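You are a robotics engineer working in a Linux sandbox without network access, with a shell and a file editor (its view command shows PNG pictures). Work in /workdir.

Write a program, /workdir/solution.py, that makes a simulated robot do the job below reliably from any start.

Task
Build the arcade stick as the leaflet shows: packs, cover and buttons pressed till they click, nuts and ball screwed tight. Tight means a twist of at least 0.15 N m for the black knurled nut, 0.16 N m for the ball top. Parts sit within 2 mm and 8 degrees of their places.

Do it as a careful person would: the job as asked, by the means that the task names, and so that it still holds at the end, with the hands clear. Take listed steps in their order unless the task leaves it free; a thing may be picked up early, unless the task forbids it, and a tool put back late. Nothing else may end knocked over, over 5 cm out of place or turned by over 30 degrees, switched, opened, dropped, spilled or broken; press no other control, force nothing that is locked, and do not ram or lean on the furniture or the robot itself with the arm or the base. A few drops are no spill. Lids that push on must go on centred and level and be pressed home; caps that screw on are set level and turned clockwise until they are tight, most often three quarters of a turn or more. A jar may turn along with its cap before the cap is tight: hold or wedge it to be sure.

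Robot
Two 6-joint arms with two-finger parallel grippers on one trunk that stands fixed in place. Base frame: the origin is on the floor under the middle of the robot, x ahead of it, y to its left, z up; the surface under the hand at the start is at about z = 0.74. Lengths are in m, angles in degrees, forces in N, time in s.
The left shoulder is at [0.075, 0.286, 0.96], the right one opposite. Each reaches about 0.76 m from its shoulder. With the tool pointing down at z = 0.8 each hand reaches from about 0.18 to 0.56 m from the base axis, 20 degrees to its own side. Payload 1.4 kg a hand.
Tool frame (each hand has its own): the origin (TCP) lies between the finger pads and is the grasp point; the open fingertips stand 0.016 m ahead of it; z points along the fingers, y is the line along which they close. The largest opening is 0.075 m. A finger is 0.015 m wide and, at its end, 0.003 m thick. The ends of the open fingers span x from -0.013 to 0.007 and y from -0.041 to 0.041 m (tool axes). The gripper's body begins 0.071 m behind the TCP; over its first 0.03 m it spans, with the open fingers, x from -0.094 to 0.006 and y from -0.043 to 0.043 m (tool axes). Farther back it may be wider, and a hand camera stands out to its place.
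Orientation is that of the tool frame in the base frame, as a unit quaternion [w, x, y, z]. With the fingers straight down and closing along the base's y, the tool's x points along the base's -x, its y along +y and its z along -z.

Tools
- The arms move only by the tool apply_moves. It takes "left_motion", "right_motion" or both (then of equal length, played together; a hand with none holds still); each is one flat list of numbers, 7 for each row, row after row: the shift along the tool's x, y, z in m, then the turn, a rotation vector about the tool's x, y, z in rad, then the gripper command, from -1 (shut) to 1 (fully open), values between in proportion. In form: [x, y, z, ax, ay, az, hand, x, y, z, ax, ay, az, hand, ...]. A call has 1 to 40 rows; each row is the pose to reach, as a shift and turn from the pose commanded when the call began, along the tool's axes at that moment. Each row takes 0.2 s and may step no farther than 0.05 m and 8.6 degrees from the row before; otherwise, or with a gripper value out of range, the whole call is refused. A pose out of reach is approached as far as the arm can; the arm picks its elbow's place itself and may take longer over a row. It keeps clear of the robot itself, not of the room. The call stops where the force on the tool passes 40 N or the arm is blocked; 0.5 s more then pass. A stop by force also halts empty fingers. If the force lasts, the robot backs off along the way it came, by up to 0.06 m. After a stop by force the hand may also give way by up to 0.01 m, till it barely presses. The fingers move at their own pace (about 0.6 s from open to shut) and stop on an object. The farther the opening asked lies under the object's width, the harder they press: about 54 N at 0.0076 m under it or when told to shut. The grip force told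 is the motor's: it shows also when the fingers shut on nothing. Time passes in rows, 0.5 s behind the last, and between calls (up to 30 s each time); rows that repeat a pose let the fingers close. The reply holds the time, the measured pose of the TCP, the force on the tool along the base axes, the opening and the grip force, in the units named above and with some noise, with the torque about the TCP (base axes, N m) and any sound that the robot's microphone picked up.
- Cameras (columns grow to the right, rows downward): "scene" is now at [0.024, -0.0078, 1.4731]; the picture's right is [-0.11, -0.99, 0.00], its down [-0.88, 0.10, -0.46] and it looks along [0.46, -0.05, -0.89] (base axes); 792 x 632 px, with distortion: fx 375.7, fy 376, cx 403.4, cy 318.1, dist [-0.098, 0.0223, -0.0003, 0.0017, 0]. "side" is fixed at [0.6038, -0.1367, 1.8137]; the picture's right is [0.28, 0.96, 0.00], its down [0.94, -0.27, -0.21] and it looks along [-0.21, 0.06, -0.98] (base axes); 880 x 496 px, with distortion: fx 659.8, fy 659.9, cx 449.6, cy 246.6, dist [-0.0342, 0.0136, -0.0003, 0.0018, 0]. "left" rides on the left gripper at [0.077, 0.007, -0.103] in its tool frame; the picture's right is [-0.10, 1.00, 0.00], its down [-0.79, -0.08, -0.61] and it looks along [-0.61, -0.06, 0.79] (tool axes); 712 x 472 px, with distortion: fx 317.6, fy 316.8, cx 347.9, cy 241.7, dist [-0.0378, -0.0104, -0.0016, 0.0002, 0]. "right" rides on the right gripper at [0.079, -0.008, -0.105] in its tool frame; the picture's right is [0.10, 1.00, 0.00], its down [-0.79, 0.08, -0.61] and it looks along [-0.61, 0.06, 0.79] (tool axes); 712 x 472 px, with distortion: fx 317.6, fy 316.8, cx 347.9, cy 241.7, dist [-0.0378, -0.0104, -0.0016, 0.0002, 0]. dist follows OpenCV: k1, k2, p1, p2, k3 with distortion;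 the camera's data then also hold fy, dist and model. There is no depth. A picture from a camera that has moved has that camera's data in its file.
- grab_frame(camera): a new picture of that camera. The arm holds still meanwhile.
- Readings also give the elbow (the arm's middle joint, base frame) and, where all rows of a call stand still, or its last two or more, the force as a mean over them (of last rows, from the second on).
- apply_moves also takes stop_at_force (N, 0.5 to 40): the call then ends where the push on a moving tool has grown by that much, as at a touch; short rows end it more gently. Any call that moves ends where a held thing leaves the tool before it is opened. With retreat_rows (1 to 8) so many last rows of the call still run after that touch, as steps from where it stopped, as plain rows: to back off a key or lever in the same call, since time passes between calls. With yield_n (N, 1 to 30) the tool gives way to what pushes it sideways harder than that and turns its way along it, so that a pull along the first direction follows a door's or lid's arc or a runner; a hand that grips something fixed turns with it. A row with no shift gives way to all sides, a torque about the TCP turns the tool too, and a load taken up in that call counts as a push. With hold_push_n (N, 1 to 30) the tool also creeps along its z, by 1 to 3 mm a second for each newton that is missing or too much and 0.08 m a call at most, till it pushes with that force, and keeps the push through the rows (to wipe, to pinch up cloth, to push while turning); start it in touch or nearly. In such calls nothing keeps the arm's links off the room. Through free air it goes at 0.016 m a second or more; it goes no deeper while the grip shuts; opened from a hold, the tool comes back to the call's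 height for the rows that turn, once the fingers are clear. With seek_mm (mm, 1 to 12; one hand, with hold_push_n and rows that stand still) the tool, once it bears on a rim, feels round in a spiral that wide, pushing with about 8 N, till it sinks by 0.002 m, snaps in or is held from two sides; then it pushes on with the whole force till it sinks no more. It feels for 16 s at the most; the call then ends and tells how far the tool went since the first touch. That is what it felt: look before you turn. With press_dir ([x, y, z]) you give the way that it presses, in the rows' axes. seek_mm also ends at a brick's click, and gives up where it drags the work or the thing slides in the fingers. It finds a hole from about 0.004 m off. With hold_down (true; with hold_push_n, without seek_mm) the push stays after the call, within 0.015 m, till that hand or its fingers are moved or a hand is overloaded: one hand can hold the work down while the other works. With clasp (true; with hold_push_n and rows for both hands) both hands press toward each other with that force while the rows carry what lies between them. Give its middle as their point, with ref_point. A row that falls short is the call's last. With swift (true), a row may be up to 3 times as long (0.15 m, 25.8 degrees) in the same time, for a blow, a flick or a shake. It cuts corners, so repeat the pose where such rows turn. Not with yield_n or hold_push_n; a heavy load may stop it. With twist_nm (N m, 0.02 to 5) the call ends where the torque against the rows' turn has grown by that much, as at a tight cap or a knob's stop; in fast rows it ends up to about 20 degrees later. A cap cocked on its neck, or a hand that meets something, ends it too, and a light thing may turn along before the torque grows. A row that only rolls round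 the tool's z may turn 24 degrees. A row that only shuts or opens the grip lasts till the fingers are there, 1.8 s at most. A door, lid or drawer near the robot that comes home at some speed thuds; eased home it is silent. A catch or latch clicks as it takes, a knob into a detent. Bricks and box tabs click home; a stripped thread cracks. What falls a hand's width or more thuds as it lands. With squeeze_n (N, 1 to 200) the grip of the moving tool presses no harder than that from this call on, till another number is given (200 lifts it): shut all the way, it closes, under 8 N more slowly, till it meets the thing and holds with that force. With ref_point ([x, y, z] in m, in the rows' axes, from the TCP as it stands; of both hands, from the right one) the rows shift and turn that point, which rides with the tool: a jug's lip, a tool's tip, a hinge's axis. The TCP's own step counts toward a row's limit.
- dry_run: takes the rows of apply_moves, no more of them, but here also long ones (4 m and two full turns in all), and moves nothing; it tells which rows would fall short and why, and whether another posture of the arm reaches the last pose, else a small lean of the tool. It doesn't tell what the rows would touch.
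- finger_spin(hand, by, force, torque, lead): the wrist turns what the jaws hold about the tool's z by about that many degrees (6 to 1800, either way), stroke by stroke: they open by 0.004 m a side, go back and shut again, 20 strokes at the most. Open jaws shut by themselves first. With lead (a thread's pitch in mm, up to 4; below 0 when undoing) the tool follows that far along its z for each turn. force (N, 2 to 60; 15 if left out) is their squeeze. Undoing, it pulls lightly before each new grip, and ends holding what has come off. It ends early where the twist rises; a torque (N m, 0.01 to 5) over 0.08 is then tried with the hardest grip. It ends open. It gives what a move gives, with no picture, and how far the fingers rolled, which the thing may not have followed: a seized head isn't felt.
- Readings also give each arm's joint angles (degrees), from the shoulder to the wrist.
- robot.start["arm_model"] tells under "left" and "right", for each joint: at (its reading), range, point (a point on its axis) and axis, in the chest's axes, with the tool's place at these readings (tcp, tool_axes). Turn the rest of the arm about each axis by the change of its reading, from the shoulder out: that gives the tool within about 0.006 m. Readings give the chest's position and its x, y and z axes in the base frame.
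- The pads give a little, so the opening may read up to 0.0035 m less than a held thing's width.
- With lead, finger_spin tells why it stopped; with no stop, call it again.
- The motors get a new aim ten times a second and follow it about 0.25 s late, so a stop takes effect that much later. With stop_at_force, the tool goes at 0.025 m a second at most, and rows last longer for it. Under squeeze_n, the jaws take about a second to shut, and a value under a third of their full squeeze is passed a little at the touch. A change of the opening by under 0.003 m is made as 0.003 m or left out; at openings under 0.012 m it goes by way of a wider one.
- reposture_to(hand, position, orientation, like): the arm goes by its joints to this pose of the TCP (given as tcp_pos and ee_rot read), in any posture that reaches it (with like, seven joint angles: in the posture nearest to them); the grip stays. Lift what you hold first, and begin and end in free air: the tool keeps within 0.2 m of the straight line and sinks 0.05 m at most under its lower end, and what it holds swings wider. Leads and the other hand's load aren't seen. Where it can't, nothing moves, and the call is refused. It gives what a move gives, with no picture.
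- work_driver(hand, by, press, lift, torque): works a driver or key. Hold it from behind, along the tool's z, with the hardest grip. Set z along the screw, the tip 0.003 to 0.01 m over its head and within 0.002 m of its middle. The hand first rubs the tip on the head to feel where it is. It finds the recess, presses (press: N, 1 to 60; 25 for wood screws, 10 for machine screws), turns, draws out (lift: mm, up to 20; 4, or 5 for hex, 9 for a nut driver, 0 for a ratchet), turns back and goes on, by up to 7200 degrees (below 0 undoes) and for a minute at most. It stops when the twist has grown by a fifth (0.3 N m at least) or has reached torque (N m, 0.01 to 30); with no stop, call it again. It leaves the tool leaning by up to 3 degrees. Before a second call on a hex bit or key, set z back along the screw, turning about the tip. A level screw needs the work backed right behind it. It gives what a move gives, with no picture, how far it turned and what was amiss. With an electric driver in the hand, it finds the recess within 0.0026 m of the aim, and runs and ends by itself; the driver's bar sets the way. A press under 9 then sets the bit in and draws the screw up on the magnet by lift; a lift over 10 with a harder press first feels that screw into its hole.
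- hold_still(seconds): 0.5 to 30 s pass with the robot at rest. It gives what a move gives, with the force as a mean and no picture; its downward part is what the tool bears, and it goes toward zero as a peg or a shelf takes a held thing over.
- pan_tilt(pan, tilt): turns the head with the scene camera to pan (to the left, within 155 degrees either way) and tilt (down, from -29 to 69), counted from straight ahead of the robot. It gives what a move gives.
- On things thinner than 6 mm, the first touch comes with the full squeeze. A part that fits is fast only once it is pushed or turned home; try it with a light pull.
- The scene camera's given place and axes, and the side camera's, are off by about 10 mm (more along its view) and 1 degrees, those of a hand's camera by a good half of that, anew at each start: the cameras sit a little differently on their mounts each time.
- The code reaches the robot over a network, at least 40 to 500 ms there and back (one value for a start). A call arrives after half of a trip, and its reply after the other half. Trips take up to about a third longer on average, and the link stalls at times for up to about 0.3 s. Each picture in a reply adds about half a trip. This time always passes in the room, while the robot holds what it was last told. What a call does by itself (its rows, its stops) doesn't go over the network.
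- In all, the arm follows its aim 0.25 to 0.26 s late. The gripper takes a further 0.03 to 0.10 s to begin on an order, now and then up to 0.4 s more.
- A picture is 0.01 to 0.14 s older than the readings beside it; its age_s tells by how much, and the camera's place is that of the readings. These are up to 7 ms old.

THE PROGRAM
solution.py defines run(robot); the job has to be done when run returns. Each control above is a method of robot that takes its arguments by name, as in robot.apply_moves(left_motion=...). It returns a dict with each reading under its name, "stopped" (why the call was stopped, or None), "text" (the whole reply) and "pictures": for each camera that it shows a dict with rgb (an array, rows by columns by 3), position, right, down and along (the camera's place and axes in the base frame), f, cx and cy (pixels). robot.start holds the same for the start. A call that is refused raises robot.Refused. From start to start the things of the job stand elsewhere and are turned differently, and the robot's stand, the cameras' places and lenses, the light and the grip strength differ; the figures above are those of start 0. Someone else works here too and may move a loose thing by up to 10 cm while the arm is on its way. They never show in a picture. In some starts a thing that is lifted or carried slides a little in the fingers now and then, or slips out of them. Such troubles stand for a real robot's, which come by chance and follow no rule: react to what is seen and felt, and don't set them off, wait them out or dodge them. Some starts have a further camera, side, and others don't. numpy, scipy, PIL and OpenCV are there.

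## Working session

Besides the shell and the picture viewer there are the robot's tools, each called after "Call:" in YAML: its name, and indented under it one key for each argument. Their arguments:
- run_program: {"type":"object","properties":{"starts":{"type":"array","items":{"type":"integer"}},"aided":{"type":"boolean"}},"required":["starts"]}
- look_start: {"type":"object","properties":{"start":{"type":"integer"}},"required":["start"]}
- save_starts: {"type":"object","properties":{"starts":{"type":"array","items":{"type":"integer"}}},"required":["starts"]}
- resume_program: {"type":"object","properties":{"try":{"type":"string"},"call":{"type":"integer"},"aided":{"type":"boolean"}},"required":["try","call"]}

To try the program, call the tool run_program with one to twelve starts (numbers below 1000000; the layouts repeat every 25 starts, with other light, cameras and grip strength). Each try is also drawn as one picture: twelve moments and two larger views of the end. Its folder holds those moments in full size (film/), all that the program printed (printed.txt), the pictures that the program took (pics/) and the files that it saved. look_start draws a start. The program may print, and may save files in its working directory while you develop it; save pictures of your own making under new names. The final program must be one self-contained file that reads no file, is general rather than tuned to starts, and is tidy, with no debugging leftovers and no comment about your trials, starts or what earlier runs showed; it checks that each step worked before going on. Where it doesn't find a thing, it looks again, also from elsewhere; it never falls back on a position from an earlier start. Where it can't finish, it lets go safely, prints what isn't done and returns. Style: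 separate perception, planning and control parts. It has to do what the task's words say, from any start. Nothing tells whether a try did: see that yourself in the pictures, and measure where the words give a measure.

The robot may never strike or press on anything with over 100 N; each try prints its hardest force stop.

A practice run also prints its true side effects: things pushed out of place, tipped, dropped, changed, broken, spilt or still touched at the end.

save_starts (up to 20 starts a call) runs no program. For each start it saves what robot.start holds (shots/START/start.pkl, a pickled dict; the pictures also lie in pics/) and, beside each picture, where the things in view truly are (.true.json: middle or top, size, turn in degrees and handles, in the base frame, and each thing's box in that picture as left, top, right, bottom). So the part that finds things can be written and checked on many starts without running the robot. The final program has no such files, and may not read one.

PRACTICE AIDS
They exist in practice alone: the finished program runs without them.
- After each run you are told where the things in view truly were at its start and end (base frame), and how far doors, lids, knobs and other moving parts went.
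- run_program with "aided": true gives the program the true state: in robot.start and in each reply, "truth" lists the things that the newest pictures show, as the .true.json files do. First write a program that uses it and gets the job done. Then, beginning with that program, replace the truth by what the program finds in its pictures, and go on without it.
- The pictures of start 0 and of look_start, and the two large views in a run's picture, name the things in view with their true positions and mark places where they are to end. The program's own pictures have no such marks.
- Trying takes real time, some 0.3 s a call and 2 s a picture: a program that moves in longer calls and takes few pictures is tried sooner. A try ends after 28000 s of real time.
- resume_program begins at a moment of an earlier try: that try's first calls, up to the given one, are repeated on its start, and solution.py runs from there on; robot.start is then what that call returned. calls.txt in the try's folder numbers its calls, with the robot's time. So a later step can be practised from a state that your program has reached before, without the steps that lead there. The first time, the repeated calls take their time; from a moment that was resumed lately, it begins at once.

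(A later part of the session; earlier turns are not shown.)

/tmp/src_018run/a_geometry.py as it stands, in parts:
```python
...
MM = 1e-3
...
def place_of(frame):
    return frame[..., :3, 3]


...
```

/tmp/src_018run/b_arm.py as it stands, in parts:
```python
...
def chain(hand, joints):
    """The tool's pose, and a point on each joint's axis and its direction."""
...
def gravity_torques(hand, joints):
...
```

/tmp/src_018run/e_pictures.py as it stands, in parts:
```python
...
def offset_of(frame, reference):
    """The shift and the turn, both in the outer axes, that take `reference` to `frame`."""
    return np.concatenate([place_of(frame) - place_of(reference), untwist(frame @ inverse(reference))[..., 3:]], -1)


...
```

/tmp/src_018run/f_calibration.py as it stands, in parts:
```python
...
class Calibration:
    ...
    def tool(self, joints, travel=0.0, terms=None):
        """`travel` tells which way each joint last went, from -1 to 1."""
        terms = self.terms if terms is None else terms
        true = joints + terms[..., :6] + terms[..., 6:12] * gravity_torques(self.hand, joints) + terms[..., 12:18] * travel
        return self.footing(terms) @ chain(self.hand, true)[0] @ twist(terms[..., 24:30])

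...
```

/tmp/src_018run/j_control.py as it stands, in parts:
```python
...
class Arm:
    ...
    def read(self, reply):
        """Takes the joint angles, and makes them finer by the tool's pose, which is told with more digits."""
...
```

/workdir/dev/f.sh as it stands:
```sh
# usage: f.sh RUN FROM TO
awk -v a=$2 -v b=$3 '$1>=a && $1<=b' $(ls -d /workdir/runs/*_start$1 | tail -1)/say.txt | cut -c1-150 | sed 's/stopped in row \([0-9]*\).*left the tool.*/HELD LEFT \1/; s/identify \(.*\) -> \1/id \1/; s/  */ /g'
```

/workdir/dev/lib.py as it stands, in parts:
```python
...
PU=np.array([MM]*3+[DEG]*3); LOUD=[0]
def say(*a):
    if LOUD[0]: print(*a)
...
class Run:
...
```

```bash
cd /workdir; cat > /tmp/a.py <<'E'
exec(open('dev/lib.py').read())
r=Run('018_start364')
for l in r.L:
    if l['tag'] in('play','find_aim') and (482<=l['call']<=499 or 554<=l['call']<=574):
        a=l['aims'][-1][:6]; h=l['hand']; e=offset_of(chain(h,l['joints'])[0],chain(h,a)[0])/PU
        ex=[x for x in l['text'].split('\n') if not x.startswith(('t:','left','right','chest','head','stops so'))]
        print(l['call'],l['tag'][:4],len(l['aims']),'J',l['joints'].round(1),'lag',(a-l['joints']).round(1),e[:3].round(1),str(ex)[:120] if ex else '')
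E
python3 /tmp/a.py
```

```text
483 play 22 J [ 32.7  54.9  49.7  51.7  79.1 -26.8] lag [ 0.1  0.3  1.8 -2.4  0.   0.1] [-0.9 -1.9  9.7] 
484 play 18 J [ 36.4  64.5  33.8  68.7 108.3  57.6] lag [ 0.2  1.4 -2.   0.9  1.4  0.7] [-2.2  0.6  2.9] 
485 play 1 J [ 36.5  64.5  32.7  70.5 108.2  57.5] lag [-0.   1.6 -3.6  1.9  0.1  0.1] [-2.  -0.8 -1.6] 
486 play 2 J [ 36.6  65.1  32.8  69.4 108.1  57.6] lag [-0.1 -0.6  0.9 -0.7  0.2  0. ] [-1.4  1.1 -1.4] 
487 play 1 J [ 36.5  65.1  33.   69.4 108.1  57.6] lag [-0.  -0.6  0.8 -0.7  0.2  0.1] [-1.2 -0.1 -1.9] 
488 play 4 J [ 36.4  60.8  33.6  68.9 108.   57.5] lag [ 0.  -0.9 -0.1 -0.2  0.1 -0. ] [-1.8 -1.6 -9. ] 
489 play 12 J [ 26.8  58.5  35.7  68.4  53.1 -78. ] lag [-0.3  0.3  1.5 -1.2 -0.3 -0.2] [-0.8  1.5  9.4] 
490 find 1 J [ 26.8  58.7  35.2  68.6  53.1 -78. ] lag [-0.1 -0.3  0.5 -0.2 -0.  -0. ] [ 0.1  0.6 -0.3] 
492 play 18 J [ 26.4  63.4  35.7  67.9  52.7 -78.5] lag [ 0.  -0.1  1.4 -0.8  0.   0.2] [1.8 0.8 6. ] 
493 find 1 J [ 26.4  63.7  35.6  67.9  52.7 -78.6] lag [ 0.  -0.3  0.1 -0.1  0.   0.1] [-0.3 -0.3 -2.6] 
494 play 11 J [ 26.7  62.4  38.2  66.5  52.9 -78.1] lag [-0.1  0.9 -1.1  0.6 -0.1 -0.2] [-0.9  0.7  3.2] 
495 find 1 J [ 26.6  62.3  37.6  67.   52.9 -78.1] lag [ 0.1  0.   0.6 -0.5  0.  -0. ] [ 0.7 -0.7  3. ] 
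496 play 12 J [ 26.5  62.9  37.5  66.8  52.8 -78.4] lag [-0.   0.4 -0.4  0.3 -0.   0.2] [0.1 0.2 1.5] 
497 find 1 J [ 26.6  62.9  37.4  66.9  52.8 -78.4] lag [-0.1 -0.   0.1 -0.1 -0.  -0. ] [-0.2  0.5  0.2] 
498 find 1 J [ 26.5  62.9  37.7  66.8  52.8 -78.4] lag [ 0.1  0.1 -0.3  0.1  0.  -0. ] [-0.3 -0.6 -0.8] 
499 play 5 J [ 26.5  64.2  35.7  68.3  52.8 -78.2] lag [-0.  -0.   0.8 -0.5  0.1  0.1] [0.5 0.7 3.4] 
554 play 15 J [ 35.2  38.6  78.5  24.   86.8 -24.5] lag [-0.3 -0.4  0.5 -1.  -0.7 -0.7] [-2.7  0.2 -3. ] 
555 find 1 J [ 35.2  38.6  78.9  23.9  86.8 -24.4] lag [-0.  -0.  -0.4  0.1 -0.  -0.1] [-1.5 -0.4 -2.3] 
557 play 22 J [ 34.7  39.4  81.6  19.4  85.9 -24.9] lag [ 0.2  0.5  0.9 -1.3  0.5 -0. ] [ 0.6 -0.1  7.7] 
558 play 15 J [ 41.7  64.3  30.7  64.1 122.6  45.1] lag [ 0.2  4.6 -3.   5.2 -0.   1.9] [14.3  8.8 31.1] 
559 play 2 J [ 41.6  66.2  28.8  66.6 122.7  45.2] lag [ 0.1 -4.   1.8 -2.5 -0.1 -0.2] [ -5.8  -6.9 -29.9] 
560 play 2 J [ 41.7  65.8  29.8  66.  122.6  45.2] lag [ 0.1 -1.5  0.9 -1.9  0.  -0.1] [ -4.5  -4.8 -10.9] 
561 play 1 J [ 41.7  66.2  29.   65.6 122.6  45.2] lag [ 0.1 -1.9  1.7 -1.5 -0.  -0.1] [ -1.8  -2.3 -10. ] 
562 play 4 J [ 41.6  61.7  29.9  65.4 122.7  45.2] lag [ 0.1 -0.6 -1.   0.2 -0.   0. ] [ -1.4  -2.3 -11.1] 
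563 play 12 J [ 27.3  58.1  41.1  61.2  54.4 -71. ] lag [-0.4 -1.5  0.5 -0.2 -0.6 -0.7] [ -2.1   1.2 -12. ] 
564 find 1 J [ 27.3  58.   41.5  61.1  54.3 -71.1] lag [-0.1  0.1 -0.4  0.1  0.1  0.1] [-1.3  0.1 -1.2] 
566 play 15 J [ 26.7  61.6  41.5  61.2  53.7 -72. ] lag [ 0.1 -0.5  0.  -0.3 -0.   0.3] [-1.4 -1.4 -5.1] 
567 find 1 J [ 26.7  61.6  41.8  61.2  53.7 -72. ] lag [ 0.  -0.  -0.3 -0.   0.   0. ] [-1.1 -0.5 -1.7] 
568 play 11 J [ 26.8  61.7  41.8  60.8  53.8 -71.5] lag [ 0.1 -0.6 -0.3  0.2 -0.  -0.2] [-0.9 -1.6 -7.1] 
569 find 1 J [ 26.8  61.7  41.6  61.2  53.8 -71.4] lag [-0.   0.   0.2 -0.4 -0.  -0.1] [-0.8  0.   1.2] 
570 play 11 J [ 26.8  61.2  41.1  61.1  53.8 -71.8] lag [ 0.1 -0.2  0.4 -0.2 -0.   0.1] [ 1.2 -0.3  0.6] 
571 find 1 J [ 27.   61.1  41.1  61.2  53.8 -71.9] lag [-0.2  0.2 -0.  -0.2  0.   0.1] [-1.3  1.3  1.3] 
572 find 1 J [ 27.   61.2  40.9  61.3  53.8 -71.9] lag [-0.  -0.1  0.2 -0.1 -0.   0. ] [ 0.   0.1 -0.3] 
573 play 5 J [ 26.8  61.4  42.9  59.4  54.1 -71.6] lag [-0.  -0.3 -0.8  0.9 -0.3  0.2] [ 0.3 -0.5 -6.1] 
574 play 11 J [ 41.3  59.1  46.9  55.9 124.1  64.7] lag [ 0.3  0.5 -1.5  1.6  1.1  0.1] [ 0.7  0.9 -3.4] 
```

```bash
cd /workdir; cat > /tmp/a.py <<'E'
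exec(open('dev/lib.py').read())
SAG=np.array([0.0, 0.15, 0.08, 0.06, 0.0, 0.02]); R=[]
for d in sorted(glob.glob('runs/018_start*')):
    r=Run(d)
    for l in r.L:
        if l['tag']=='play' and len(l['aims'])>=11 and not l['options'] and not l['stopped']:
            a=l['aims'][:,:6]
            if abs((a[-2]-a[-1])[1]+.63)<.01 or abs((a[-2]-a[-1])[1]-.63)<.01:
                h=l['hand']; e=offset_of(chain(h,l['joints'])[0],chain(h,a[-1]+SAG)[0])/PU
                if chain(h,l['joints'])[0][2,0]<.55: R.append(np.r_[int(d[-3:]),h=='left',l['joints'],l['joints']-a[-1]-SAG,e[:3],gravity_torques(h,l['joints'])[1]])
R=np.array(R); print(len(R))
for lo,hi in ((20,40),(40,50),(50,60),(60,70),(70,80),(80,100),(100,120),(120,170)):
    m=(R[:,4]>=lo)&(R[:,4]<hi); print(lo,hi,m.sum(),'mean',R[m,8:14].mean(0),'sd',R[m,8:14].std(0),'tool',R[m,14:17].mean(0),R[m,14:17].std(0),'tq %.1f'%R[m,17].mean())
for s in range(362,374):
    print(s,*[(h,R[(R[:,0]==s)&(R[:,1]==h)][:,8:12].std(0)) for h in (0,1)])
E
python3 /tmp/a.py
```

```text
523
20 40 23 mean [ 0.01 -0.23  0.29 -0.31  0.01 -0.03] sd [0.07 0.35 0.8  0.42 0.08 0.13] tool [ 0.43 -0.1   0.84] [1.26 0.94 3.05] tq 12.6
40 50 94 mean [-0.01 -0.06  0.08 -0.15 -0.02 -0.05] sd [0.08 0.26 0.53 0.27 0.09 0.12] tool [0.44 0.05 0.21] [1.47 0.77 2.31] tq 12.4
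50 60 77 mean [ 0.01 -0.08  0.09 -0.18 -0.   -0.06] sd [0.07 0.22 0.4  0.27 0.1  0.13] tool [ 0.38 -0.04  0.31] [0.99 0.75 1.56] tq 11.9
60 70 54 mean [ 0.02 -0.08  0.03 -0.13 -0.01 -0.05] sd [0.07 0.16 0.32 0.21 0.09 0.14] tool [0.44 0.04 0.51] [1.17 0.76 1.39] tq 11.3
70 80 46 mean [-0.02 -0.09  0.   -0.1  -0.05 -0.06] sd [0.07 0.14 0.22 0.17 0.09 0.14] tool [0.55 0.24 0.64] [0.83 0.73 1.01] tq 10.6
80 100 93 mean [ 0.01 -0.1  -0.   -0.11 -0.03 -0.04] sd [0.08 0.15 0.21 0.19 0.09 0.13] tool [ 0.6  -0.05  0.68] [0.91 0.86 0.87] tq 9.8
100 120 73 mean [ 0.   -0.06 -0.03 -0.11 -0.01 -0.03] sd [0.09 0.15 0.22 0.18 0.12 0.16] tool [ 0.69 -0.17  0.46] [0.99 0.93 0.8 ] tq 8.3
120 170 63 mean [-0.03 -0.04  0.01 -0.11 -0.01 -0.03] sd [0.1  0.13 0.13 0.15 0.08 0.14] tool [0.4  0.11 0.11] [0.67 0.59 0.58] tq 6.3
362 (0, array([0.1 , 0.22, 0.48, 0.32])) (1, array([0.07, 0.24, 0.7 , 0.3 ]))
363 (0, array([0.08, 0.14, 0.22, 0.22])) (1, array([0.07, 0.23, 0.33, 0.2 ]))
364 (0, array([0.07, 0.28, 0.51, 0.31])) (1, array([0.09, 0.15, 0.36, 0.19]))
365 (0, array([0.08, 0.18, 0.34, 0.22])) (1, array([0.07, 0.17, 0.17, 0.17]))
366 (0, array([0.08, 0.13, 0.22, 0.16])) (1, array([0.11, 0.17, 0.35, 0.14]))
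367 (0, array([0.07, 0.19, 0.37, 0.24])) (1, array([0.03, 0.11, 0.16, 0.19]))
368 (0, array([0.07, 0.14, 0.18, 0.13])) (1, array([0.06, 0.14, 0.11, 0.16]))
369 (0, array([0.07, 0.18, 0.42, 0.22])) (1, array([0.12, 0.17, 0.41, 0.22]))
370 (0, array([0.06, 0.2 , 0.36, 0.25])) (1, array([0.06, 0.08, 0.3 , 0.15]))
371 (0, array([0.07, 0.15, 0.25, 0.17])) (1, array([0.07, 0.15, 0.28, 0.25]))
372 (0, array([0.09, 0.24, 0.36, 0.26])) (1, array([0.09, 0.22, 0.43, 0.32]))
373 (0, array([0.08, 0.24, 0.44, 0.26])) (1, array([0.1 , 0.11, 0.13, 0.13]))
```

```bash
cd /workdir; cat > /tmp/a.py <<'E'
exec(open('dev/lib.py').read())
r=Run('018_start364')
for l in r.L:
    if l['tag'] in('play','find_aim') and (557<=l['call']<=560):
        h=l['hand']; print(l['call'],'tool',(place_of(chain(h,l['joints'])[0])/MM).round(1),l['joints'],[x for x in l['text'].split('\n') if x.startswith(('t:','right_wr','right_ft'))])
        for a in l['aims'][-15:][::2]: print('    ',a[:6].round(1),(place_of(chain(h,a[:6])[0])/MM).round(1))
import re
for d in sorted(glob.glob('runs/018_start*')):
    out=''
    for l in open(d+'/say.txt'):
        p=l.split()
        if '=====' in l: out+=' |'+p[3]+':'; step=int(p[3])
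        elif p[2]=='hover': out+='h'
        elif p[2]=='pull': out+='(%.1f)'%float(p[3])
        elif p[2]=='press': out+='p'
        elif p[2]=='take': out+='t'
        elif p[2]=='set': out+='d'
        elif p[2]=='CASE': out+='C'
    print(d[-3:],re.sub(r' \|\d+:thp?(?= |$)','',out))
E
python3 /tmp/a.py
```

```text
557 tool [516.9   8.6 878. ] [ 34.73  39.38  81.61  19.43  85.92 -24.9 ] ['t: 1103.2', 'right_wrist_force: [-0.3, -1.7, 1.0]', 'right_ft_torque: [-0.02, 0.1, -0.01]']
     [ 35.2  37.2  81.9  21.3  87.  -24.5] [511.6   6.8 892.3]
     [ 35.2  37.3  82.1  21.   87.  -24.5] [511.6   6.8 890.8]
     [ 35.2  37.4  82.3  20.7  87.  -24.5] [511.6   6.9 889.4]
     [ 35.2  37.5  82.4  20.4  87.  -24.5] [511.6   6.9 887.9]
     [ 35.2  37.6  82.6  20.1  87.  -24.5] [511.6   6.9 886.4]
     [ 35.2  37.7  82.8  19.9  87.1 -24.5] [511.6   6.9 885. ]
     [ 35.2  37.8  83.   19.6  87.1 -24.5] [511.6   7.  883.5]
     [ 34.9  39.9  82.5  18.1  86.4 -24.9] [516.3   8.7 870.3]
558 tool [520.5  25.7 886.2] [ 41.73  64.29  30.71  64.11 122.62  45.08] ['t: 1107.0', 'right_wrist_force: [-3.9, -5.1, 2.8]', 'right_ft_torque: [-0.09, 0.09, 0.06]']
     [ 34.9  40.   82.6  20.8  86.5 -25.2] [508.1   2.  863.7]
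     [ 36.6  41.7  80.9  22.1  93.2 -15.2] [504.7   4.2 856. ]
     [38.  43.  78.4 24.4 99.6 -5.9] [503.5   5.5 855.8]
     [ 39.2  45.1  74.3  28.4 105.6   3.8] [503.3   7.5 855.9]
     [ 40.3  48.1  68.4  34.3 111.1  13.8] [503.5   9.7 855.9]
     [ 41.1  52.3  60.3  42.4 115.9  24.3] [504.   12.1 855.8]
     [ 41.6  58.2  48.7  53.1 119.8  35.4] [504.9  14.5 855.5]
     [ 41.9  68.9  27.7  69.4 122.6  47. ] [506.2  16.9 855.1]
559 tool [516.8  20.7 876.3] [ 41.61  66.2   28.78  66.56 122.7   45.22] ['t: 1108.3', 'right_wrist_force: [-4.4, -6.2, -9.3]', 'right_ft_torque: [-0.15, -0.16, -0.07]']
     [ 41.8  65.5  29.2  66.7 122.6  46. ] [514.9  22.7 880.2]
560 tool [516.   20.9 875.3] [ 41.66  65.79  29.79  66.   122.62  45.19] ['t: 1109.4', 'right_wrist_force: [-2.9, -5.3, -4.2]', 'right_ft_torque: [-0.02, -0.01, -0.05]']
     [ 41.7  63.3  30.7  64.1 122.6  45.1] [521.6  26.7 896.2]
362  |4:th(9.3)h(0.6) |5:th(1.8) |8:th(0.5) |10:thhp |19:tdthp
363  |1:tdth |4:th(1.3) |5:th(0.6) |8:th(1.9) |10:tdthp
364  |0:tdth |4:th(-1.0) |5:th(1.9)C |7:thh |8:th(4.7) |8:Cth(7.9)h(10.8)h(-9.9) |9:tdtdthp |17:t
365  |4:th(0.4) |5:th(1.1) |8:tdth(1.6) |12:t
366  |4:th(1.8) |5:th(1.0) |8:th(1.4)
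367  |4:th(1.6) |5:th(1.7) |8:thh(0.3) |15:tdthp
368  |0:t |4:th(1.5) |5:th(1.1) |8:th(1.2) |13:tdthp |17:tdt |17:t |17:t |17:t |17:t
369  |0:tdth |4:th(1.2) |5:th(1.9) |8:th(1.4) |18:t
370  |0:tdth |4:th(0.5) |5:th(0.9) |8:th(0.8) |11:tdthp
371  |0:tdth |1:tdttdth |4:th(1.5) |5:th(0.5) |8:th(1.2) |9:thhp |10:thhp |18:t |18:tdt |18:t |18:t |18:t |19:tdthp
372  |4:th(0.8) |5:th(1.3) |8:th(0.8)
373  |4:th(1.2) |5: |5: |5: |5: |5: |6:thh |8:th(1.1) |11:t |16:thhhh |16:dthp
```

```bash
cd /workdir; cat > dev/g.sh <<'E'
# usage: g.sh RUN_START STEP [LINES]
awk -v a="===== $2 " '/=====/{f=index($0,a)>0} f' /workdir/runs/$1*/say.txt | cut -c1-160 | sed 's/stopped in row \([0-9]*\).*left the tool.*/HELD LEFT \1/; s/identify \(.*\) -> \1/id \1/; s/  */ /g; s/^\([0-9]*\) [0-9]*s/\1/' | head -${3:-60}
E
bash dev/g.sh 018_start364 17 18; echo; bash dev/g.sh 018_start373 11 14; echo; bash dev/g.sh 018_start373 16 42
```

```text
867 ===== 17 blue button cpu 83
869 id blue button views 1 rivals 1 score 1.13 tilt 0 slant 45 [ 0.43 -2.39 -1.26] [ 688.3 -413.6 754.47]
871 id blue button views 2 rivals 0 score 1.20 tilt 11 slant 56 [-2.48 0.57 2.35] [ 685.81 -413.03 756.82]
871 take blue button right cost 4.5 lean 34 width 0.033 rough False
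874 id blue button views 1 rivals 2 score 0.77 tilt 85 slant 62 [ 58.67 -11.62 -1.07] [ 744.49 -424.65 755.75]
874 MISHAP no hand can take the blue button
876 ===== 17 blue button cpu 85
880 id blue button views 1 rivals 0 score 0.30 tilt 180 slant 41 [-31.14 13.74 -1.26] [ 713.35 -410.91 754.49]
882 id blue button views 1 rivals 1 score -0.05 tilt 85 slant 58 [-17.81 -24.72 0.07] [ 726.67 -449.37 755.83]
884 id blue button views 1 rivals 2 score -0.04 tilt 85 slant 59 [-20.02 12.57 0.09] [ 724.46 -412.08 755.84]
888 id blue button views 1 rivals 1 score 1.27 tilt 0 slant 47 [ 2.2 -0.57 0.33] [ 685.72 -412.15 754.83]
890 id blue button views 2 rivals 0 score 1.21 tilt 24 slant 52 [-2.45 0.91 3.76] [ 683.27 -411.24 758.58]
890 take blue button right cost 6.4 lean 36 width 0.033 rough False
893 id blue button views 3 rivals 0 score 0.89 tilt 16 slant 53 [ 1.54 -2.16 -1.75] [ 684.81 -413.4 756.83]
894 at grasp [-1.36 -0.84 -3.73 0.03 0.32 -0.14]
896 at grasp [ 1.96 -0.07 3.85 -0.11 -0.29 0.08]
898 at grasp [-1.03 0.41 0.62 0.08 0.07 0. ]
899 gripped 0.0314 50.9 0.033

419 ===== 11 white button cpu 65
421 id white button views 1 rivals 0 score 1.72 tilt 0 slant 32 [-0.25 0.23 -0.16] [287.58 127.49 762.57]
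421 id green button views 1 rivals 0 score 1.38 tilt 0 slant 42 [-1.17 0.65 0.31] [288.14 69.01 762.81]
421 take white button right cost -0.3 lean 0 width 0.027 rough False
424 id white button views 2 rivals 0 score 1.82 tilt 0 slant 26 [ 0.47 -0.27 -0.61] [288.05 127.22 761.96]
425 at grasp [-0.64 -0.01 -1.99 0.07 0.16 0.31]
427 at grasp [-1.16 -2.29 -2.64 -0.32 0.22 0.16]
429 at grasp [-1.71 -2.22 -4.67 -0.69 0.26 0.25]
430 MISHAP something is in the way of the right hand
432 ===== 11 white button cpu 67
437 id white button views 1 rivals 0 score 1.61 tilt 0 slant 25 [ 0.06 -0.01 0.54] [288.11 127.21 762.5 ]
438 take white button right cost -0.3 lean 0 width 0.027 rough False
441 id white button views 2 rivals 0 score 1.90 tilt 0 slant 25 [-0.04 -0.05 -0.19] [288.07 127.16 762.31]
442 at grasp [-0.19 0.77 -2.5 0.09 -0.06 0.27]

554 ===== 16 green button cpu 76
557 id green button views 1 rivals 0 score 1.69 tilt 22 slant 25 [0.62 0.29 1.37] [ 282.8 -272.65 758.87]
559 id green button views 2 rivals 0 score 1.47 tilt 20 slant 33 [-1.05 0.14 1.35] [ 281.74 -272.51 760.21]
559 take green button right cost 0.4 lean 10 width 0.033 rough False
562 id green button views 3 rivals 0 score 1.49 tilt 21 slant 31 [ 0.56 0.1 -0.48] [ 282.3 -272.41 759.73]
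563 at grasp [-0.36 -0.27 -1.18 -0.01 -0.03 -0.12]
564 gripped 0.0317 52.0 0.033
566 held green button evidence 0.76 0.84 0.72 support 0.42 89 [ 0.1 -0.17 0.45 -0.05 -0.45 -0.01]
566 hover cost 0.3 lean 15
569 held green button evidence 0.52 0.57 0.76 support 0.33 89 [-3.03 0.14 0.76 0.16 -0.87 0.05]
569 hover cost 0.3 lean 16
572 held green button evidence 0.75 1.07 0.65 support 0.42 90 [-0.6 -0.01 2.08 0.06 -0.15 0.02]
573 lowered to 17.5 [-2.7 1.47 16.23 -0.3 0.15 0.35] [0.0, 1.8, 0.4]
574 lowered to 10.0 [-1.51 -0.07 14.98 -0. -0.1 0.18] [-1.0, 2.7, 3.1]
575 hover cost 0.3 lean 16
578 held green button evidence 1.13 1.30 0.67 support 0.48 89 [-0.69 0.05 0.96 0.11 -0.38 0.03]
579 lowered to 17.5 [-0.2 1.9 17.68 0.24 -0.25 0.24] [0.3, 1.5, 0.9]
580 lowered to 10.0 [-0.02 0.29 16.36 -0.06 -0.37 -0.12] [-1.2, -2.7, 2.4]
581 hover cost 0.3 lean 17
584 held green button evidence 1.29 1.37 0.75 support 0.50 87 [-0.53 0.04 0.42 0.03 -0.84 0. ]
585 lowered to 17.5 [ 0.22 1.45 17.08 0.2 -0.05 0.12] [0.7, 5.3, 2.2]
586 lowered to 10.0 [-0.22 0.32 16.16 -0.05 -0.47 -0. ] [0.7, 2.3, 4.2]
587 MISHAP the green button did not go in
589 ===== 16 green button cpu 80
589 set down [277.42 -4.01 786.12] cost 7.3 lean 18 tilt 0
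599 id green button views 1 rivals 0 score 1.18 tilt 0 slant 33 [ 0.82 -3.51 1.53] [278.62 -4.36 762.78]
599 take green button left cost -0.3 lean 0 width 0.033 rough False
602 id green button views 2 rivals 0 score 1.56 tilt 0 slant 27 [-0.14 0.47 -0.06] [278.48 -3.89 762.73]
603 at grasp [ 0.37 -1.15 -0.41 -0.09 -0.14 -0.24]
604 gripped 0.0316 52.3 0.033
606 held green button evidence 0.75 0.80 0.35 support 0.43 95 [ 0.46 0.1 -0.54 0.07 0.24 -0.01]
606 hover cost 0.0 lean 0
609 held green button evidence 0.73 0.74 0.34 support 0.37 95 [-0.18 0.09 0.1 -0.03 -0.37 -0. ]
610 lowered to 17.5 [-0.82 -1.1 18.85 -0.14 -0.01 -0.11] [0.7, -0.1, 0.5]
611 lowered to 10.0 [-1.16 -1.13 9.3 -0.24 0.31 -0.25] [2.4, 0.7, 0.3]
613 press left lean 0
618 >> apply_moves None heard: snap
618 push 14 [ 0.33 0.79 -2.46 0.08 0.02 0.05] [1.3, -0.4, 16.7]
620 done green button fast True
```

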